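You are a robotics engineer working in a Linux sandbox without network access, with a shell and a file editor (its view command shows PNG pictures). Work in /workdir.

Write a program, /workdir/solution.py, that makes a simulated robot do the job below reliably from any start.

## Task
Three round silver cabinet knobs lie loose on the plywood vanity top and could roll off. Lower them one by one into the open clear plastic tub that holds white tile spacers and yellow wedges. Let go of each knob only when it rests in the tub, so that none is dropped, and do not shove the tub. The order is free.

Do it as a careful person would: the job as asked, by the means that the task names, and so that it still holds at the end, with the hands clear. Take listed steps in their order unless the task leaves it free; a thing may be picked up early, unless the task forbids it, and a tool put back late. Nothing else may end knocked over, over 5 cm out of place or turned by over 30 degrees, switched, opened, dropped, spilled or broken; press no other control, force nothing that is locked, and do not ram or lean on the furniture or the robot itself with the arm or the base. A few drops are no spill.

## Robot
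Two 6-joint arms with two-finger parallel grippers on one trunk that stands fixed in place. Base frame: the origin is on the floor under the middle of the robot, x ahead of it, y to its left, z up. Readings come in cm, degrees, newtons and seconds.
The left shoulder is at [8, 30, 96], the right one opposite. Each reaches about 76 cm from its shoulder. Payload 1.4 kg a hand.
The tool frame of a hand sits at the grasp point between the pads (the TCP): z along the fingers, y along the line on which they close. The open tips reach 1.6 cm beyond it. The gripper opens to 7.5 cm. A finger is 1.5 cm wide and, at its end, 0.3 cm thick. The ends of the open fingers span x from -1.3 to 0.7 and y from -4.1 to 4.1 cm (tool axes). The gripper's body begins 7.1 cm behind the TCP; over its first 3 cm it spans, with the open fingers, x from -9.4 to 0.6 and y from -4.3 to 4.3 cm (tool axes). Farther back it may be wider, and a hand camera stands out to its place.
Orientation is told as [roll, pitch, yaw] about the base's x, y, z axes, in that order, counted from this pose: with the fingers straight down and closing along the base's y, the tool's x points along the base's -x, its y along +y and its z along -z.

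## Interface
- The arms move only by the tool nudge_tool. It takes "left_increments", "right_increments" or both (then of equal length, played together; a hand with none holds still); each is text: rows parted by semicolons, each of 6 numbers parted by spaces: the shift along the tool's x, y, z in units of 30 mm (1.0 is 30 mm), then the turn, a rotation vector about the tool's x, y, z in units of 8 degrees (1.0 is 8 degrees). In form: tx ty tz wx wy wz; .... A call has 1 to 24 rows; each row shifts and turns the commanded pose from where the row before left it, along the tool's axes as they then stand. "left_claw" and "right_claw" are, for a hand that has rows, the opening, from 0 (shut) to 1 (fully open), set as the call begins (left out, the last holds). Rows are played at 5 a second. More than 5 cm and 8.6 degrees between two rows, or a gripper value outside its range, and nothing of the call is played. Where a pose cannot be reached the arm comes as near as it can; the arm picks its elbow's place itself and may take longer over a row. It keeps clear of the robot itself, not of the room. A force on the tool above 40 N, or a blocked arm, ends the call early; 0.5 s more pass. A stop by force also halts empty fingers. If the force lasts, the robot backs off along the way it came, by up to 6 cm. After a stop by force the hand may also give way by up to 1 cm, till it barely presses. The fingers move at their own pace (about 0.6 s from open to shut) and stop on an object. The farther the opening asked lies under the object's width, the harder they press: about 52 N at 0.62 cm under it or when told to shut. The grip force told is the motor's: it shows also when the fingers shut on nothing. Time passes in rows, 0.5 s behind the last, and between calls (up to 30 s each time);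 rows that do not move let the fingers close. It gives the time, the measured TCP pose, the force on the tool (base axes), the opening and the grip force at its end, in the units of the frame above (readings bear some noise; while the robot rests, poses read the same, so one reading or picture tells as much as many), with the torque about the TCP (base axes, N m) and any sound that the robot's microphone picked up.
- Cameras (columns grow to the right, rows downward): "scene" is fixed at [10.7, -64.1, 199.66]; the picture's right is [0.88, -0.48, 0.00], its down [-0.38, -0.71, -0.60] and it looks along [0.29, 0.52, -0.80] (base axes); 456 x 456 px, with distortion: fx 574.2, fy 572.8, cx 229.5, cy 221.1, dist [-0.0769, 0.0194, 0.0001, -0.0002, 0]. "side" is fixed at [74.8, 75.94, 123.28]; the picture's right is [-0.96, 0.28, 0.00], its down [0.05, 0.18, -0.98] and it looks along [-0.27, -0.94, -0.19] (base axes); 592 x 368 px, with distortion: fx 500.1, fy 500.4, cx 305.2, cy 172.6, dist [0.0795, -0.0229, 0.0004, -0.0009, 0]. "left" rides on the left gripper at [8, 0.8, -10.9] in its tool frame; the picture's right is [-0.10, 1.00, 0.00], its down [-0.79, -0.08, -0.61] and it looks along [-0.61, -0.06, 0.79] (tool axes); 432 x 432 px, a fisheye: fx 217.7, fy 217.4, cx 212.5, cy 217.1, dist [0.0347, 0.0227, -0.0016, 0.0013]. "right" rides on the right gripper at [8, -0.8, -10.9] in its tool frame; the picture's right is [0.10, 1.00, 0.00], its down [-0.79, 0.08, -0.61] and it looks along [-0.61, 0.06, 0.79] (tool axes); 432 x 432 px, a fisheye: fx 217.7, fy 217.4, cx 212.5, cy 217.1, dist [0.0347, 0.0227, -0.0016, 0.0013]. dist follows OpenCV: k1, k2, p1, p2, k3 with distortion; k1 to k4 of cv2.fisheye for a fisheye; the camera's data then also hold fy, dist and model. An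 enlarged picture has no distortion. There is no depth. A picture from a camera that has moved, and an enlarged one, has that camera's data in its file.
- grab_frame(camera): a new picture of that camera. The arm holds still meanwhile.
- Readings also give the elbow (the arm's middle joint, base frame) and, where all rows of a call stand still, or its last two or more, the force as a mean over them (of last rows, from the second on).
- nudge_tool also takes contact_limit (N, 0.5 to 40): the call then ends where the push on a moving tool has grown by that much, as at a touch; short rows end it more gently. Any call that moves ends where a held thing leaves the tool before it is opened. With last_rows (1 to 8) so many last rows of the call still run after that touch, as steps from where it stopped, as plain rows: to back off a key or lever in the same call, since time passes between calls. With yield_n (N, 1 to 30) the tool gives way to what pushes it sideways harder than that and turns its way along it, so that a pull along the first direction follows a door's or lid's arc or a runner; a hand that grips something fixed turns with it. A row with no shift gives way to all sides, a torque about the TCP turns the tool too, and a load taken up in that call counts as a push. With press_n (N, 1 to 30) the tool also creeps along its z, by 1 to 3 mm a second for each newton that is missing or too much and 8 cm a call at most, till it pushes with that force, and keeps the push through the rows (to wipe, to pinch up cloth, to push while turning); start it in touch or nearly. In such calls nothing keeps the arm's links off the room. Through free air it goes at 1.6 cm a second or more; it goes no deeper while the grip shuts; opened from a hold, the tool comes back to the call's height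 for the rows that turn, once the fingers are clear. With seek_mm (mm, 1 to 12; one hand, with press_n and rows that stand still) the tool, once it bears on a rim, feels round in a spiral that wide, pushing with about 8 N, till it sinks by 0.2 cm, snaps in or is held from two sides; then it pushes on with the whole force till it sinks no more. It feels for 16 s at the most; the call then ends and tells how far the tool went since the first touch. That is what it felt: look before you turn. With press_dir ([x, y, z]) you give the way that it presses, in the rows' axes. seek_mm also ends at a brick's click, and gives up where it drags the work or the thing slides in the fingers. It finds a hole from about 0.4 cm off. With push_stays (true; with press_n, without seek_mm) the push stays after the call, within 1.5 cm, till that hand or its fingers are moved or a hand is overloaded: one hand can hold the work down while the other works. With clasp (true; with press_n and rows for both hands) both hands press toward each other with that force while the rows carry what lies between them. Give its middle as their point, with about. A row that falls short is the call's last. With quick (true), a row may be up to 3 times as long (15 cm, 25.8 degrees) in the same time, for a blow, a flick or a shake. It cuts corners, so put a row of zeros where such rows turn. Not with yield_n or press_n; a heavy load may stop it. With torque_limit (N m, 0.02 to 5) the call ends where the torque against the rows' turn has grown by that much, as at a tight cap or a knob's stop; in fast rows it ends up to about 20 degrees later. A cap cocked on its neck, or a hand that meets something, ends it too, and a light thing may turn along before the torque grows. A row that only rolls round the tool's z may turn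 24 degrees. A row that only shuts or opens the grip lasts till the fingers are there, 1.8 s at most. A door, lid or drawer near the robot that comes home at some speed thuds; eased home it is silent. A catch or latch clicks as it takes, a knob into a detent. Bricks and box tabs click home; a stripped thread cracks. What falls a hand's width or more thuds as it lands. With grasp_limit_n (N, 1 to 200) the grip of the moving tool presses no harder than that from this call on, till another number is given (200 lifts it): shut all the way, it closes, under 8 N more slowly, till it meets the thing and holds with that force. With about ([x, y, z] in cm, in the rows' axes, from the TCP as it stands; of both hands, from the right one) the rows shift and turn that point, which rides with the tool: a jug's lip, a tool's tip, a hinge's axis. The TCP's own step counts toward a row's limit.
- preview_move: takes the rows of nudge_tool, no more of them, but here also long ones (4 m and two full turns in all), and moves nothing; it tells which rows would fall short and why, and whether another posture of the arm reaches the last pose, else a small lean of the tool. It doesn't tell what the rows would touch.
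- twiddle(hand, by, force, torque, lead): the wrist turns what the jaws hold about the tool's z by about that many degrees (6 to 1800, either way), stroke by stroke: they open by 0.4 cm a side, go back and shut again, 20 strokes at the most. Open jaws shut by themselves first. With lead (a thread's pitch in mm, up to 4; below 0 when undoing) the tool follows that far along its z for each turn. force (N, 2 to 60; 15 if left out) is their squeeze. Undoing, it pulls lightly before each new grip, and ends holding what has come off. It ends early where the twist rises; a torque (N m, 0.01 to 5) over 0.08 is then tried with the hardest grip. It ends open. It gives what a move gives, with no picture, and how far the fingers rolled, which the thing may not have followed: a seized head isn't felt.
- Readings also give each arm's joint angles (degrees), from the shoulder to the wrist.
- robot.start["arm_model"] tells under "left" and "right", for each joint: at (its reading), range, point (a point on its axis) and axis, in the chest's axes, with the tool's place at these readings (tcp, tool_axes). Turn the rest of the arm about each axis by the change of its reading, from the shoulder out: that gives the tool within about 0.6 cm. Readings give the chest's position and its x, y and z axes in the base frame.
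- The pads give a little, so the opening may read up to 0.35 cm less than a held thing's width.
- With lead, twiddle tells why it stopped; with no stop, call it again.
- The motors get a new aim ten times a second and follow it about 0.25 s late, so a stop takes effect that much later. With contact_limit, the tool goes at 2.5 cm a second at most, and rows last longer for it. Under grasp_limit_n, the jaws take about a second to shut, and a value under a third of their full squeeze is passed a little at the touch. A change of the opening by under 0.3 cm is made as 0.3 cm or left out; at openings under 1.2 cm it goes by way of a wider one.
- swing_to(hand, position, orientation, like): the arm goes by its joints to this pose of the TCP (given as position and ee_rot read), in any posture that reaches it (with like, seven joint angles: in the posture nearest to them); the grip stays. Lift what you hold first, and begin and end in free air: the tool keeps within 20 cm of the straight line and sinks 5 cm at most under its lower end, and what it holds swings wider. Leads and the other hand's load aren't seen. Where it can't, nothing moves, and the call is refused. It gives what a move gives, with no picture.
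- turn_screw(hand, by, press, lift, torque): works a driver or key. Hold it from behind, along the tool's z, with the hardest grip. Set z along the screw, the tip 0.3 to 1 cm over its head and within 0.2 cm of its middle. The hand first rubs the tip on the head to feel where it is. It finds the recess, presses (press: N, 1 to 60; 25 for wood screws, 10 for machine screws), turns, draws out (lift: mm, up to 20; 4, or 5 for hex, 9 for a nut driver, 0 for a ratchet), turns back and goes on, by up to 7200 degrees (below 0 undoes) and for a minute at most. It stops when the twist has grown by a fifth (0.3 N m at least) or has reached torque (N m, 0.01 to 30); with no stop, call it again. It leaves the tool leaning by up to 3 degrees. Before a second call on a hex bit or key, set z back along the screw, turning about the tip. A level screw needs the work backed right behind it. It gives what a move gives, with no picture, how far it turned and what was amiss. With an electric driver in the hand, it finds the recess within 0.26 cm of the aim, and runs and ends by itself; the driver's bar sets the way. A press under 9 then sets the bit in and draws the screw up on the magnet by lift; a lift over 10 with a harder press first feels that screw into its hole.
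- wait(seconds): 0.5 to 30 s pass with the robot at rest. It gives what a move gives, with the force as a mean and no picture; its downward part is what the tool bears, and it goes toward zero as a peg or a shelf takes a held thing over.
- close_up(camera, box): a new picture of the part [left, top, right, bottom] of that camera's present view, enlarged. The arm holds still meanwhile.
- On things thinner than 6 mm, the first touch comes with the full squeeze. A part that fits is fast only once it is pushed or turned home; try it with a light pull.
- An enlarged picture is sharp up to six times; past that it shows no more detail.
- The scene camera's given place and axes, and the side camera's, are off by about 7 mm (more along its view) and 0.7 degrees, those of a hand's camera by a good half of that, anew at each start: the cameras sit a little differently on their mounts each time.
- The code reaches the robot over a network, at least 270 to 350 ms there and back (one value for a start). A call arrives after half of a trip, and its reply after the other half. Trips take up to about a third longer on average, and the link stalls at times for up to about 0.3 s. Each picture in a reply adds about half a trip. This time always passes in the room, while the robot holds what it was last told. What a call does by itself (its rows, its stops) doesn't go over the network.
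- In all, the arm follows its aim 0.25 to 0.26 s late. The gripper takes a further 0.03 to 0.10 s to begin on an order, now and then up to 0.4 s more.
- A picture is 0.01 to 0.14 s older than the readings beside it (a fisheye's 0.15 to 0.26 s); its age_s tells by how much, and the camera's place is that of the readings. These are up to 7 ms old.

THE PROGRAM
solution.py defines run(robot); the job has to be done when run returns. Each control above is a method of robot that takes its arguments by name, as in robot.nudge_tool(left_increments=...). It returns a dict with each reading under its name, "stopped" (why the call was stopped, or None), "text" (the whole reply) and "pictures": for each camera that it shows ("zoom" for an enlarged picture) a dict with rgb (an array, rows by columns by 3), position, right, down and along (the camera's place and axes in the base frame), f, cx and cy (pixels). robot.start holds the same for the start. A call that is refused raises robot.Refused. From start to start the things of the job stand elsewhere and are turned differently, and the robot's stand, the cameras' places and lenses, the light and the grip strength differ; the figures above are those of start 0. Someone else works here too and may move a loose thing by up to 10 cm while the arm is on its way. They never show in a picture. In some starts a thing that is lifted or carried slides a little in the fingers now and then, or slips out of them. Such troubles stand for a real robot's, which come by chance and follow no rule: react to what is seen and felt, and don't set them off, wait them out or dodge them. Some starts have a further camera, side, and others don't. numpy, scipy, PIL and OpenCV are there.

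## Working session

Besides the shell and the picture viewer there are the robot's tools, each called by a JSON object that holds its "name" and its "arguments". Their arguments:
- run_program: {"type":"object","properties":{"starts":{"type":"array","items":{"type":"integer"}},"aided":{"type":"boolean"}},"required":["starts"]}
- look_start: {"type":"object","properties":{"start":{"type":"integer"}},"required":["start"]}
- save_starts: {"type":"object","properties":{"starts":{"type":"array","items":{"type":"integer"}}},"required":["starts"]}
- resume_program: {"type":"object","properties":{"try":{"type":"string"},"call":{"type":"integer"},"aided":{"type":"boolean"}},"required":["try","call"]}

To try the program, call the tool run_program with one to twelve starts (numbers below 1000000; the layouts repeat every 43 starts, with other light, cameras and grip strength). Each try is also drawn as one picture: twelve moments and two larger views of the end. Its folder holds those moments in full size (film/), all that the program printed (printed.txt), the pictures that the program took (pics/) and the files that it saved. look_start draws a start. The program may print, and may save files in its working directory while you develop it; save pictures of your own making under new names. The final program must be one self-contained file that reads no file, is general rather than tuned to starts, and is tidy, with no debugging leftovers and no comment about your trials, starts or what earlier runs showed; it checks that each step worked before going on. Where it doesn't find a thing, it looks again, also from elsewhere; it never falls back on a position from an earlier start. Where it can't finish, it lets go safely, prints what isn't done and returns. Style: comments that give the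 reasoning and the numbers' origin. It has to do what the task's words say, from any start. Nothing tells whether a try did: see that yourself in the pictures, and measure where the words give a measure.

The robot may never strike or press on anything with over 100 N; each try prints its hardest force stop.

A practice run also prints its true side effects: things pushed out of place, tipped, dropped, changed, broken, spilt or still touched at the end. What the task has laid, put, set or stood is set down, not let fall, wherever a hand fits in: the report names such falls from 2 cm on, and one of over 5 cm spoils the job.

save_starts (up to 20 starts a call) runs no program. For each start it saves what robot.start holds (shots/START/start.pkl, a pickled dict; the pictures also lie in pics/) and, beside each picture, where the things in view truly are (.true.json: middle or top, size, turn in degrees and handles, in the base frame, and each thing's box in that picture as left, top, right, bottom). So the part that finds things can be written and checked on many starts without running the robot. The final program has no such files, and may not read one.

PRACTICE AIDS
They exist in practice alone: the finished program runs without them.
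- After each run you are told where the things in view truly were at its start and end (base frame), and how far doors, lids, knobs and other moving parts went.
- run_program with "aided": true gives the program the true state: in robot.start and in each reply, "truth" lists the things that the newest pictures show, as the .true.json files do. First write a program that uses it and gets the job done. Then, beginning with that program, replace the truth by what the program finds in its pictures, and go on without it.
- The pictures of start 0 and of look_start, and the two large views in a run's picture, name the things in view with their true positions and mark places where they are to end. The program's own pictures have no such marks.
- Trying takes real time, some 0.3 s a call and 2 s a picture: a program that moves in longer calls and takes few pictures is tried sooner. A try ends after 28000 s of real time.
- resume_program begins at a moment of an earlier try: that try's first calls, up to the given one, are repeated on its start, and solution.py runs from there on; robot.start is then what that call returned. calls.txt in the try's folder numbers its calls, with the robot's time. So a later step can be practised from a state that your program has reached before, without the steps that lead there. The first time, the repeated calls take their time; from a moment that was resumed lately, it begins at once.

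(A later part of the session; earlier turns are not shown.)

View /workdir/v/a.png

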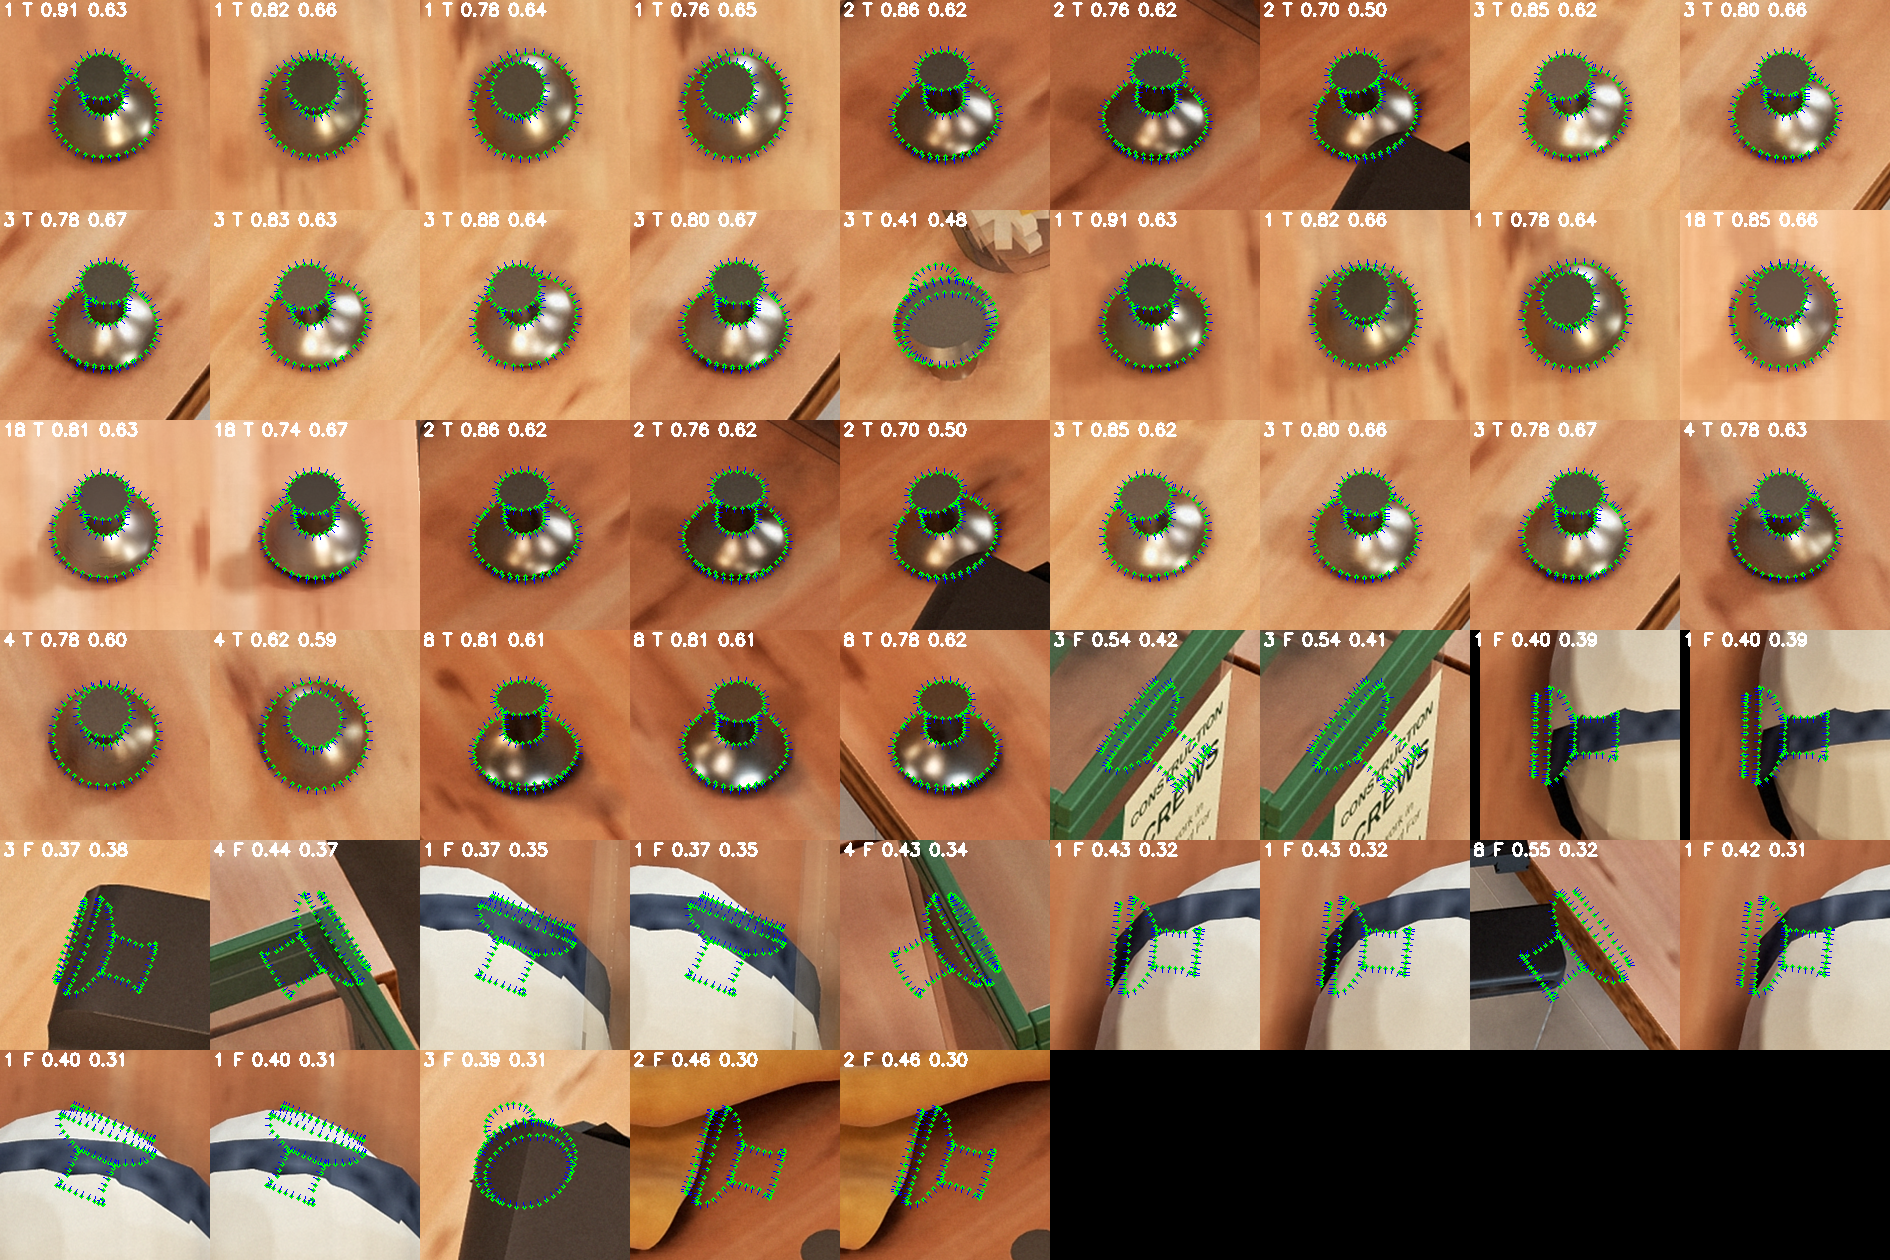

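```bash
cd /workdir; ls; cat mk.sh; wc -l src/*; cat src/a_head.py src/b_vision.py
```

```text
dev
mk.sh
pics
runs
shots
solution.py
src
start0
v
#!/bin/sh
cd /workdir/src; if [ "$1" = final ]; then cat [a-e]_*.py; else cat [a-e]_*.py z_dev.py; fi > ../solution.py; python -m pyflakes ../solution.py 2>/dev/null; python -c "import ast;ast.parse(open('/workdir/solution.py').read())"; wc -l ../solution.py
  147 src/a_head.py
  414 src/b_vision.py
  216 src/c_arm.py
  157 src/d_plan.py
  214 src/e_job.py
   34 src/z_dev.py
 1182 total
"""Lower three loose cabinet knobs, one by one, into the tub of tile spacers and wedges.

The scene camera says roughly where the knobs, the tub and the tall screw box are. A planner picks
the arm, the grip and the spot in the tub that leave the most room. The hand's own camera then
guides the fingers, because it sits on the hand and so shares the arm's errors. A knob is let go
only after the arm has stalled on it inside the tub.

Units: cm and degrees, in the robot's base frame.
"""

import itertools
import math
from collections import namedtuple

import cv2
import numpy as np
from scipy.ndimage import maximum_filter
from scipy.sparse.csgraph import dijkstra
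from scipy.spatial.transform import Rotation

UP = np.array([0.0, 0.0, 1.0])
DOWN = np.diag([-1.0, 1.0, -1.0])  # the tool's axes at ee_rot = 0
TIP = np.array([0.7, 0.0, 1.6])  # from the TCP to between the fingers' lowest corners: a hand's pose is told there
WIDEST = 7.5  # the gripper's full opening

KNOB_COUNT = 3
TOP = 89.6  # height of the vanity; the hand camera corrects the arm's idea of it at every knob
WORK_AREA = ((30.0, 82.0), (-45.0, 55.0))  # x and y of the part of the top that the arms can reach

# The things' measured shapes. A knob is a turned part: (radius, height) from its face to its stem.
KNOB_PROFILE = np.array([(1.35, 0), (1.58, 0.4), (1.38, 0.8), (0.595, 1.2), (0.595, 2.2), (0.79, 2.5)])
KNOB_MIDDLE = np.array([0.0, 0.0, 0.9])
KNOB_LYING = 110.6  # its axis' angle from upright when it lies on its head's rim and its stem's end
KNOB_RADIUS = 1.65  # of a ball about its middle that stands in for it as an obstacle
TUB_HALF = np.array([6.5, 7.25])  # inside the rim; x runs along the wedges
TUB_HEIGHT = 7.8
TUB_LIP = 0.8  # width of the lip, wall included
TUB_DRAFT = 0.08  # the walls lean out by so much per cm
TUB_CORNER = 1.7  # radius
SPACER_TOP = 1.9  # the wedges lie on the spacers, this high over the vanity
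WEDGE_HALF = np.array([4.5, 0.95])
WEDGE_ENDS = (0.25, 1.4)  # thickness at the thin and at the thick end
WEDGES = ((-0.45, -4.82, 0), (0.37, -2.4, 178), (0.0, 0.0, -2), (-0.37, 2.4, 180), (-0.25, 4.8, 1))  # x, y, turn
BOX_HALF = np.array([5.2, 4.3])  # the screw box's green lid
BOX_HEIGHT = 17.3


# ---------------------------------------------------------------------------------------- geometry


def unit(v):
    return v / np.linalg.norm(v, axis=-1, keepdims=True)


def dot(a, b):
    return np.sum(a * b, axis=-1)


def turned(order, *angles):
    """Rotation matrices for turns about the named moving axes; the angles may be arrays."""
    angles = np.stack(np.broadcast_arrays(*angles), axis=-1)
    rotations = Rotation.from_euler(order, angles.reshape(-1, len(order)), degrees=True)
    return rotations.as_matrix().reshape(angles.shape[:-1] + (3, 3))


def spun(rotation_vector):
    return Rotation.from_rotvec(rotation_vector).as_matrix()


def aimed(heading, tilt):
    """A hand's axes when its fingers lean from straight down by the tilt, towards the heading."""
    return turned("ZY", heading, -tilt) @ DOWN


def limited(v, length):
    return v * min(1.0, length / (np.linalg.norm(v) + 1e-9))


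def bearing(v):
    return math.degrees(math.atan2(v[1], v[0]))


def combinations(*values):
    """Every combination of the values, as one flat array for each argument."""
    return [a.ravel() for a in np.meshgrid(*values, indexing="ij")]


def rounded_rectangle(xy, half, radius):
    """Signed distance from a rectangle with round corners; negative inside."""
    d = np.abs(xy) - (half - radius)
    x, y = d[..., 0], d[..., 1]
    return np.hypot(np.maximum(x, 0), np.maximum(y, 0)) + np.minimum(np.maximum(x, y), 0) - radius


class Pose:
    """A place and the axes there, as columns; or a whole array of them."""

    def __init__(self, at, axes):
        self.at, self.axes = np.asarray(at, float), np.asarray(axes, float)

    @staticmethod
    def standing(x, y, turn=0.0):
        return Pose([x, y, TOP], turned("Z", turn))

    @staticmethod
    def stack(poses):
        return Pose([p.at for p in poses], [p.axes for p in poses])

    def __len__(self):
        return len(self.at)

    def __getitem__(self, index):
        return Pose(self.at[index], self.axes[index])

    def __matmul__(self, other):
        return Pose(self.at + (self.axes @ other.at[..., None])[..., 0], self.axes @ other.axes)

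    def inverse(self):
        return Pose(-self.at @ self.axes, self.axes.T)

    def moved(self, shift):
        return Pose(self.at + shift, self.axes)

    def turned_about(self, pivot, rotation):
        return Pose(pivot + rotation @ (self.at - pivot), rotation @ self.axes)

    def place(self, points):
        """Own coordinates to outer ones."""
        if np.ndim(points) == 1:
            return self.at + self.axes @ points
        return self.at[..., None, :] + points @ np.swapaxes(self.axes, -1, -2)

    def local(self, points):
        """Outer coordinates to own ones."""
        return (points - self.at) @ self.axes

    def towards(self, other, share):
        turn = Rotation.from_matrix(other.axes @ np.swapaxes(self.axes, -1, -2)).as_rotvec()
        return Pose(self.at + share * (other.at - self.at), spun(share * turn) @ self.axes)

    def angle_to(self, other):
        return np.degrees(np.arccos(np.clip((np.sum(self.axes * other.axes, axis=(-2, -1)) - 1) / 2, -1, 1)))

    def line_to(self, other, step, turn_step):
        """Evenly spaced poses from this one to the other, both included."""
        count = max(np.linalg.norm(other.at - self.at) / step, self.angle_to(other) / turn_step, 1)
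        return self.towards(other, np.linspace(0, 1, math.ceil(count) + 1)[:, None])


# ---------------------------------------------------------------------------------------- pictures


class View:
    """A camera at a pose, with the picture that it took there."""

    def __init__(self, picture, pose=None):
        self.picture = picture
        self.rgb = np.asarray(picture["rgb"], np.float32)
        self.size = np.array(self.rgb.shape[1::-1])
        axes = np.transpose([picture[name] for name in ("right", "down", "along")])
        self.pose = pose or Pose(picture["position"], Rotation.from_matrix(axes).as_matrix())
        self.focal = np.array([picture["f"], picture.get("fy", picture["f"])])
        self.centre = np.array([picture["cx"], picture["cy"]])
        self.fisheye = picture.get("model") == "fisheye"
        # Only the radial terms count: the tangential ones move no pixel by a tenth of its width.
        dist = picture.get("dist")
        self.dist = [0] * 4 if dist is None else list(dist[:4]) if self.fisheye else [dist[0], dist[1], dist[4], 0]

    def stretch(self, radius):
        return np.polyval(self.dist[::-1] + [1], np.minimum(radius, 1.5) ** 2)

    def project(self, points):
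        c = self.pose.local(points)
        aside = np.hypot(c[..., 0], c[..., 1]) + 1e-9
        radius = np.arctan2(aside, c[..., 2]) if self.fisheye else aside / np.maximum(c[..., 2], 1e-3)
        return self.centre + self.focal * c[..., :2] * (radius * self.stretch(radius) / aside)[..., None]

    def rays(self, pixels):
        d = (pixels - self.centre) / self.focal
        seen = radius = np.linalg.norm(d, axis=-1) + 1e-9
        for _ in range(8):
            radius = seen / self.stretch(radius)
        angle = radius if self.fisheye else np.arctan(radius)
        ray = np.concatenate([d * (np.sin(angle) / seen)[..., None], np.cos(angle)[..., None]], axis=-1)
        return ray @ self.pose.axes.T

    def shows(self, pixels):
        inside = np.all((pixels > 2) & (pixels < self.size - 3), axis=-1)
        if self.fisheye:  # its corners are black
            inside &= np.linalg.norm(pixels - self.centre, axis=-1) < 1.12 * self.focal[0]
        return inside

    def scale(self, point):
        """Pixels per cm at that point."""
        across = 0.5 * unit(np.cross(point - self.pose.at, self.pose.axes[:, 1]))
        return float(np.linalg.norm(self.project(point + across) - self.project(point - across)))

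    def tints(self):
        """Redness, warmth and light. As logarithms of ratios the first two ignore shade and exposure."""
        r, g, b = np.moveaxis(np.log(cv2.GaussianBlur(self.rgb, (0, 0), 0.6) + 10), -1, 0)
        return r - g, g - b, g

    def yellow(self):
        # Before scaling: wood -0.15, white 0, the cloth 0.4, wedges 1.1 and about 0.5 where they shine.
        redness, warmth, _ = self.tints()
        return np.clip((warmth - 1.5 * redness - 0.1) / 0.9, 0, 1) * np.clip((redness + 0.1) / 0.1, 0, 1)

    def green(self):
        # The lid has a redness of -0.1 to -0.35 and a warmth of 0.4; blue things have less warmth.
        redness, warmth, _ = self.tints()
        return np.clip(np.minimum(0.02 - redness, warmth - 0.05) / 0.15, 0, 1)

    def from_above(self, image, level):
        """The image laid out on a level over the work area, and which of its cells are in view."""
        pixels = self.project(np.dstack([GRID, np.full(GRID.shape[:2], level)]))
        seen = self.shows(pixels)
        return sample(image, np.where(seen[..., None], pixels, -5)), seen


CELL = 0.25
GRID = np.stack(np.meshgrid(*[np.arange(low, high, CELL) for low, high in WORK_AREA], indexing="ij"), axis=-1)


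def sample(image, pixels):
    maps = pixels.astype(np.float32).reshape(-1, pixels.shape[-2], 2)
    return cv2.remap(image, maps, None, cv2.INTER_LINEAR).reshape(pixels.shape[:-1] + image.shape[2:])


def contrast(plan, stencil, turn=0.0):
    """For each cell: the plan's mean over a stencil's inside, less its mean over the surround."""
    span = np.arange(-9, 9.01, CELL)
    xy = np.stack(np.meshgrid(span, span, indexing="ij"), axis=-1) @ turned("Z", turn)[:2, :2]
    inside, around = stencil(xy)
    kernel = inside / inside.sum() - around / around.sum()
    return cv2.filter2D(plan, -1, kernel, borderType=cv2.BORDER_CONSTANT)


def best_match(plan, stencil):
    """Where, and turned how, a stencil that is alike after half a turn fits best; and how well."""
    turns = np.arange(0, 180, 5)
    scores = np.array([contrast(plan, stencil, turn) for turn in turns])
    k, i, j = np.unravel_index(scores.argmax(), scores.shape)
    return Pose.standing(*GRID[i, j], turns[k]), scores.max()


class Edges:
    """How sharply an image changes across a given direction, softly limited to 0..1.

    With one channel the image has to fall in that direction; with more, any change counts."""

    def __init__(self, image, blur, weak):
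        image = cv2.GaussianBlur(np.atleast_3d(image), (0, 0), blur)
        self.slopes = [np.atleast_3d(cv2.Sobel(image, -1, *order, scale=blur / 8)) for order in ((1, 0), (0, 1))]
        self.weak = weak

    def across(self, pixels, normals):
        """The change across the direction, and the change along the edge."""
        gx, gy = (sample(slope, pixels) for slope in self.slopes)
        nx, ny = normals[..., :1].astype(np.float32), normals[..., 1:].astype(np.float32)
        across, along = gx * nx + gy * ny, gx * ny - gy * nx
        if across.shape[-1] == 1:
            return np.maximum(-across[..., 0], 0), np.abs(along[..., 0])
        return np.linalg.norm(across, axis=-1), np.linalg.norm(along, axis=-1)


class Shape:
    """A rigid thing that is found by laying its outline on a picture's edges."""

    middle = np.zeros(3)
    weak = 1.0  # an edge of this slope counts half

    def __init__(self, view):
        self.view = view
        self.image = self.feature()

    def feature(self):
        """The image in which the thing has edges."""
        raise NotImplementedError

    def outline(self, eye):
        """Edge points seen from that eye and their tangents, in own coordinates."""
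        raise NotImplementedError

    def drawn(self, pose):
        """The outline's points in the room and in the picture, and its normals in the picture."""
        points, tangents = self.outline(pose.local(self.view.pose.at))
        pixels = self.view.project(pose.place(points))
        along = unit(self.view.project(pose.place(points + 0.02 * tangents)) - pixels)
        return pose.place(points), pixels, np.c_[-along[:, 1], along[:, 0]]

    def agreement(self, edges, pixels, normals):
        """0 to 1: how much of an outline lies on edges that run its way."""
        across, along = edges.across(pixels, normals)
        return np.mean(np.maximum(across - along, 0) / (across + self.weak), axis=-1)

    def score(self, pose):
        edges = Edges(self.image, max(1.0, 0.05 * self.view.scale(pose.place(self.middle))), self.weak)
        return float(self.agreement(edges, *self.drawn(pose)[1:]))

    def search(self, poses, reach, ranges=(1.0,)):
        """The best of the poses after sliding each across the view by up to reach, at several ranges."""
        eye = self.view.pose.at
        scale = self.view.scale(poses[0].place(self.middle))
        edges = Edges(self.image, max(1.0, 0.06 * scale), self.weak)
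        steps = np.arange(-reach * scale, reach * scale, max(1.0, 0.07 * scale))
        shifts = np.stack(combinations(steps, steps), axis=-1)
        best_score, best = -1.0, None
        for pose in poses:
            for share in ranges:
                middle = eye + share * (pose.place(self.middle) - eye)
                trial = pose.moved(middle - pose.place(self.middle))
                _, pixels, normals = self.drawn(trial)
                scores = self.agreement(edges, pixels + shifts[:, None], normals)
                if scores.max() > best_score:
                    ray = self.view.rays(self.view.project(middle) + shifts[scores.argmax()])
                    best_score, best = scores.max(), trial.moved(eye + ray * np.linalg.norm(middle - eye) - middle)
        return best, best_score

    def fit(self, pose, reaches, shift, tilt, turn):
        """Refine the pose on edges that lie within ever shorter reach of the outline.

        shift, tilt and turn say how far the given pose may be off. Also gives the share of the
        outline that ends on an edge."""
        scale = self.view.scale(pose.place(self.middle))
        # Neighbouring points share their errors, so each counts as if it were 0.15 cm off.
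        prior = np.diag((0.15 * scale / np.r_[[shift] * 3, np.radians([tilt, tilt, turn])]) ** 2)
        total = np.zeros(6)
        for reach in reaches:
            span = max(1.5, reach * scale)
            edges = Edges(self.image, max(0.8, 0.025 * scale, 0.15 * span), self.weak)
            points, pixels, normals = self.drawn(pose)
            steps = np.linspace(-span, span, 25)
            slope, _ = edges.across(pixels[:, None] + steps[:, None] * normals[:, None], normals[:, None])
            peak = np.argmax(slope * np.exp(-((steps / span) ** 2)), axis=1)
            crest = (np.abs(steps - steps[peak, None]) <= max(1.0, span / 11)) * slope**4 + 1e-15
            offsets = crest @ steps / crest.sum(axis=1)
            strength = slope[np.arange(len(peak)), peak]
            strength = strength / (strength + self.weak) * self.view.shows(pixels)

            middle = pose.place(self.middle)
            motions = list(np.eye(3)) + [np.cross(axis, points - middle) for axis in pose.axes.T]
            jacobian = np.transpose([dot(self.view.project(points + m / 1e3) - pixels, normals) * 1e3 for m in motions])
            step = np.zeros(6)
            for tolerance in (0.5, 0.5, 0.25, 0.25, 0.25):
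                weights = strength / (1 + ((offsets - jacobian @ step) / max(0.5, tolerance * span)) ** 2)
                weighted = jacobian.T * weights
                step = np.linalg.solve(weighted @ jacobian + prior, weighted @ offsets - prior @ total)
            total += step
            pose = pose.turned_about(middle, spun(pose.axes @ step[3:])).moved(step[:3])
        on_edge = np.abs(offsets - jacobian @ step) < max(0.8, 0.5 * span)
        return pose, float(np.mean(strength * on_edge))


class KnobShape(Shape):
    middle = KNOB_MIDDLE
    weak = 2.0

    def feature(self):
        # The metal mirrors its surroundings, so neither the colour nor the sign of an edge is known.
        return cv2.cvtColor(self.view.rgb / 255, cv2.COLOR_RGB2Lab) * np.float32([1, 1.5, 1.5])

    def outline(self, eye):
        sight = unit(eye - self.middle)
        profile = np.vstack([(0, 0), KNOB_PROFILE, (0, KNOB_PROFILE[-1, 1])])
        facets = np.diff(profile, axis=0)
        facing = math.atan2(sight[1], sight[0])
        points, tangents = [], []
        for k, (radius, height) in enumerate(KNOB_PROFILE):
            angle = facing + 0.05 + np.linspace(-np.pi, np.pi, int(20 * radius) + 8, endpoint=False)
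            out = np.c_[np.cos(angle), np.sin(angle), 0 * angle]
            below, above = (dz * out @ sight - dr * sight[2] > 0 for dr, dz in facets[k : k + 2])
            # Rings 2 and 4 are soft bends, which show only as part of the silhouette.
            shown = below ^ above if k in (2, 4) else below | above
            points.append(radius * out[shown] + height * UP)
            tangents.append(np.cross(UP, out[shown]))
        for start, (dr, dz) in zip(KNOB_PROFILE[1:-1], facets[2:-1]):
            cosine = dr * sight[2] / (dz * math.hypot(*sight[:2]) + 1e-9)
            if abs(cosine) < 0.95:
                count = int(math.hypot(dr, dz) / 0.18)
                radius, height = (start + np.outer((np.arange(count) + 0.5) / count, (dr, dz))).T
                for angle in facing + np.array([1, -1]) * math.acos(cosine):
                    out = np.array([math.cos(angle), math.sin(angle), 0])
                    points.append(np.outer(radius, out) + np.outer(height, UP))
                    tangents.append(np.tile(unit(dr * out + dz * UP), (count, 1)))
        points, tangents = np.vstack(points), np.vstack(tangents)
        ray = points[:, None] + np.arange(0.1, 3.5, 0.1)[:, None] * sight
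        solid = np.interp(ray[..., 2], KNOB_PROFILE[:, 1], KNOB_PROFILE[:, 0], left=0, right=0)
        clear = np.all(np.hypot(ray[..., 0], ray[..., 1]) > solid - 0.02, axis=1)
        return points[clear], tangents[clear]


class FingerShape(Shape):
    """The last 2 cm of the wide open fingers, in the hand's frame."""

    middle = np.array([-0.7, 0.0, -1.0])
    weak = 0.15

    def feature(self):
        return -np.log(self.view.rgb.max(axis=2) + 12)

    def outline(self, eye):
        lines = [((-1.12, 0, 0), (-2.5, 0, -1.55), 10), ((0.16, 0.57, -2), (0, 0.3, 0), 10), ((0, 0.23, 0), (0, 0.12, 0), 6)]
        points, tangents = [], []
        for side in (1, -1):
            for start, end, count in lines:
                start, end = ((np.array(p) + [0, WIDEST / 2, 0]) * [1, side, 1] for p in (start, end))
                points.append(start + np.outer((np.arange(count) + 0.5) / count, end - start))
                tangents.append(np.tile(side * unit(end - start), (count, 1)))
        return np.vstack(points), np.vstack(tangents)


def wedge_poses():
    return [Pose([x, y, SPACER_TOP], turned("Z", turn)) for x, y, turn in WEDGES]


def wedge_thickness(x):
    return np.interp(x, [-WEDGE_HALF[0], WEDGE_HALF[0]], WEDGE_ENDS)


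def fill_height(points):
    """The height of the tub's contents under the points, all in the tub's frame."""
    height = np.full(points.shape[:-1], SPACER_TOP)
    for wedge in wedge_poses():
        local = wedge.local(points)
        height += np.all(np.abs(local[..., :2]) < WEDGE_HALF, axis=-1) * wedge_thickness(local[..., 0])
    return height


class TubShape(Shape):
    """The clear tub hardly shows, so it is found by the silhouette of the yellow wedges in it."""

    middle = np.array([0.0, 0.0, SPACER_TOP + 0.7])
    weak = 0.06

    def feature(self):
        return self.view.yellow()

    @staticmethod
    def stencil(xy):
        block = rounded_rectangle(xy, np.array([4.5, 5.75]), 0)
        stripes = np.abs((xy[..., 1] + 1.2) % 2.4 - 1.2) < WEDGE_HALF[1]
        return (block < 0) & stripes, ((block > 0.4) & (block < 2.2)) | ((block < 0) & ~stripes)

    @staticmethod
    def covered(eye, points):
        """Whether the rays from the eye through the points meet a wedge."""
        slope = (WEDGE_ENDS[1] - WEDGE_ENDS[0]) / (2 * WEDGE_HALF[0])
        faces = np.array([(1, 0, 0), (-1, 0, 0), (0, 1, 0), (0, -1, 0), (0, 0, -1), (-slope, 0, 1)])
        levels = np.r_[np.repeat(WEDGE_HALF, 2), 0, np.mean(WEDGE_ENDS)]
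        hit = np.zeros(len(points), bool)
        for wedge in wedge_poses():
            closing = (points - eye) @ wedge.axes @ faces.T + 1e-12
            crossing = (levels - faces @ wedge.local(eye)) / closing
            hit |= np.where(closing < 0, crossing, 0).max(axis=1) < np.where(closing > 0, crossing, np.inf).min(axis=1)
        return hit

    def outline(self, eye):
        top = np.array([(-1, -1), (1, -1), (1, 1), (-1, 1)]) * WEDGE_HALF
        corners = np.r_[np.c_[top, np.zeros(4)], np.c_[top, wedge_thickness(top[:, 0])]]
        pairs = [pair for k in range(4) for pair in ((k, (k + 1) % 4), (4 + k, 4 + (k + 1) % 4), (k, 4 + k))]
        points, tangents = [], []
        for wedge in wedge_poses():
            for start, end in wedge.place(corners)[np.array(pairs)]:
                # The short ends alone fix the place along the wedges, so they get more points per cm.
                count = min(14, int(np.linalg.norm(end - start) / 0.3))
                points.append(start + np.outer((np.arange(count) + 0.5) / max(count, 1), end - start))
                tangents.append(np.tile(unit(end - start), (count, 1)))
        points, tangents = np.vstack(points), np.vstack(tangents)
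        aside = unit(np.cross(points - eye, tangents))
        left, right = (self.covered(eye, points + s * 0.03 * aside) for s in (1, -1))
        # Gaps under 0.2 cm wide blur away.
        outward = np.where(right, 1, -1)[:, None]
        keep = (left ^ right) & ~self.covered(eye, points + 0.2 * outward * aside)
        return points[keep], (outward * tangents)[keep]


def stands(thing):
    return thing.axes[2, 2] > 0.5


def resting(seen):
    """The nearest pose in which a thing rests on the vanity: standing, or a knob on its side."""
    if stands(seen):
        return Pose.standing(*seen.at[:2], bearing(seen.axes[:, 0]))
    axes = turned("ZY", bearing(seen.axes[:, 2]), KNOB_LYING)
    at = seen.place(KNOB_MIDDLE) - axes @ KNOB_MIDDLE
    return Pose(at + UP * (TOP - lowest_point(Pose(at, axes))), axes)


def lowest_point(knobs):
    """The height of the lowest point of knobs in any attitude."""
    upright = knobs.axes[..., 2, 2, None]
    rings = KNOB_PROFILE[:, 1] * upright - KNOB_PROFILE[:, 0] * np.sqrt(np.maximum(1 - upright**2, 0))
    return knobs.at[..., 2] + rings.min(axis=-1)


def on_vanity(view, seen, middle):
    """A far thing's range is better told by the vanity's height than by its size in the picture."""
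    ray = seen.place(middle) - view.pose.at
    return resting(seen.moved(ray * (resting(seen).place(middle) - seen.place(middle))[2] / ray[2]))


def match_knob(view, guesses, reach, ranges):
    """The knob in a close-up, starting from the guess that fits best; and the quality of the match."""
    shape = KnobShape(view)
    knob, score = shape.search(guesses, reach, ranges)
    knob, quality = shape.fit(knob, (0.3, 0.2, 0.12, 0.08, 0.08), shift=1, tilt=6, turn=0.01)
    return knob, shape.score(knob)


def attitudes(knob):
    """A knob at the same place, standing and lying towards all sides."""
    x, y, _ = knob.place(KNOB_MIDDLE)
    lying = [turned("ZY", heading, KNOB_LYING) for heading in range(0, 360, 20)]
    return [Pose.standing(x, y)] + [resting(Pose([x, y, TOP] - axes @ KNOB_MIDDLE, axes)) for axes in lying]


def match_tub(view, guess, turns, tilt):
    """The tub near the guess, which may be off by one of the turns; and the quality of the match."""
    shape = TubShape(view)
    guesses = [guess @ Pose(np.zeros(3), turned("Z", turn)) for turn in turns]
    fits = [shape.fit(pose, (1.2, 0.8, 0.5, 0.3, 0.2, 0.15), shift=2, tilt=tilt, turn=10) for pose in guesses]
    return max(fits, key=lambda fit: fit[1])


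def rough_tub(view):
    plan, _ = view.from_above(view.yellow(), TOP + TubShape.middle[2])
    return best_match(plan, TubShape.stencil)


def find_box(view):
    """The screw box, by the green frame of its lid."""

    def stencil(xy):
        d = rounded_rectangle(xy, BOX_HALF, 0)
        return (d < 0) & (d > -0.9), ((d > 1) & (d < 2.5)) | ((d < -1.8) & (d > -3))

    plan, _ = view.from_above(view.green(), TOP + BOX_HEIGHT - 0.3)
    return best_match(plan, stencil)


def knob_candidates(view):
    """Places where a knob-sized blob differs from the wood around it, likeliest first."""

    def stencil(xy):
        r = np.linalg.norm(xy, axis=-1)
        return r < 1.4, (r > 2.3) & (r < 3.3)

    plan, seen = view.from_above(np.dstack(view.tints()), TOP + KNOB_MIDDLE[2])
    redness, warmth, light = np.moveaxis(plan, -1, 0)
    wood = np.float32((redness > 0.2) & (warmth > 0.15) & (warmth < 0.7) & (light > 4.3))
    nearby = cv2.GaussianBlur(wood, (0, 0), 3 / CELL)
    ground = cv2.GaussianBlur(plan * wood[..., None], (0, 0), 3 / CELL) / (nearby[..., None] + 1e-6)
    # The metal is about 0.2 less tinted than the wood, or darker.
    odd = np.clip(np.linalg.norm(np.maximum(ground - plan, 0) / np.float32([0.2, 0.2, 0.8]), axis=-1), 0, 1)
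    # Its highlights tell a knob from the corner of a big, evenly dark or white thing.
    window = (int(2 / CELL),) * 2
    sparkle = np.sqrt(np.maximum(cv2.blur(light**2, window) - cv2.blur(light, window) ** 2, 0))
    score = contrast(odd, stencil) * np.clip(sparkle / 0.35, 0.3, 1) * (nearby > 0.2) * seen
    peaks = (score == maximum_filter(score, int(3 / CELL))) & (score > 0.2)
    return [(Pose.standing(x, y), s) for s, (x, y) in sorted(zip(score[peaks], GRID[peaks].tolist()), reverse=True)]
```

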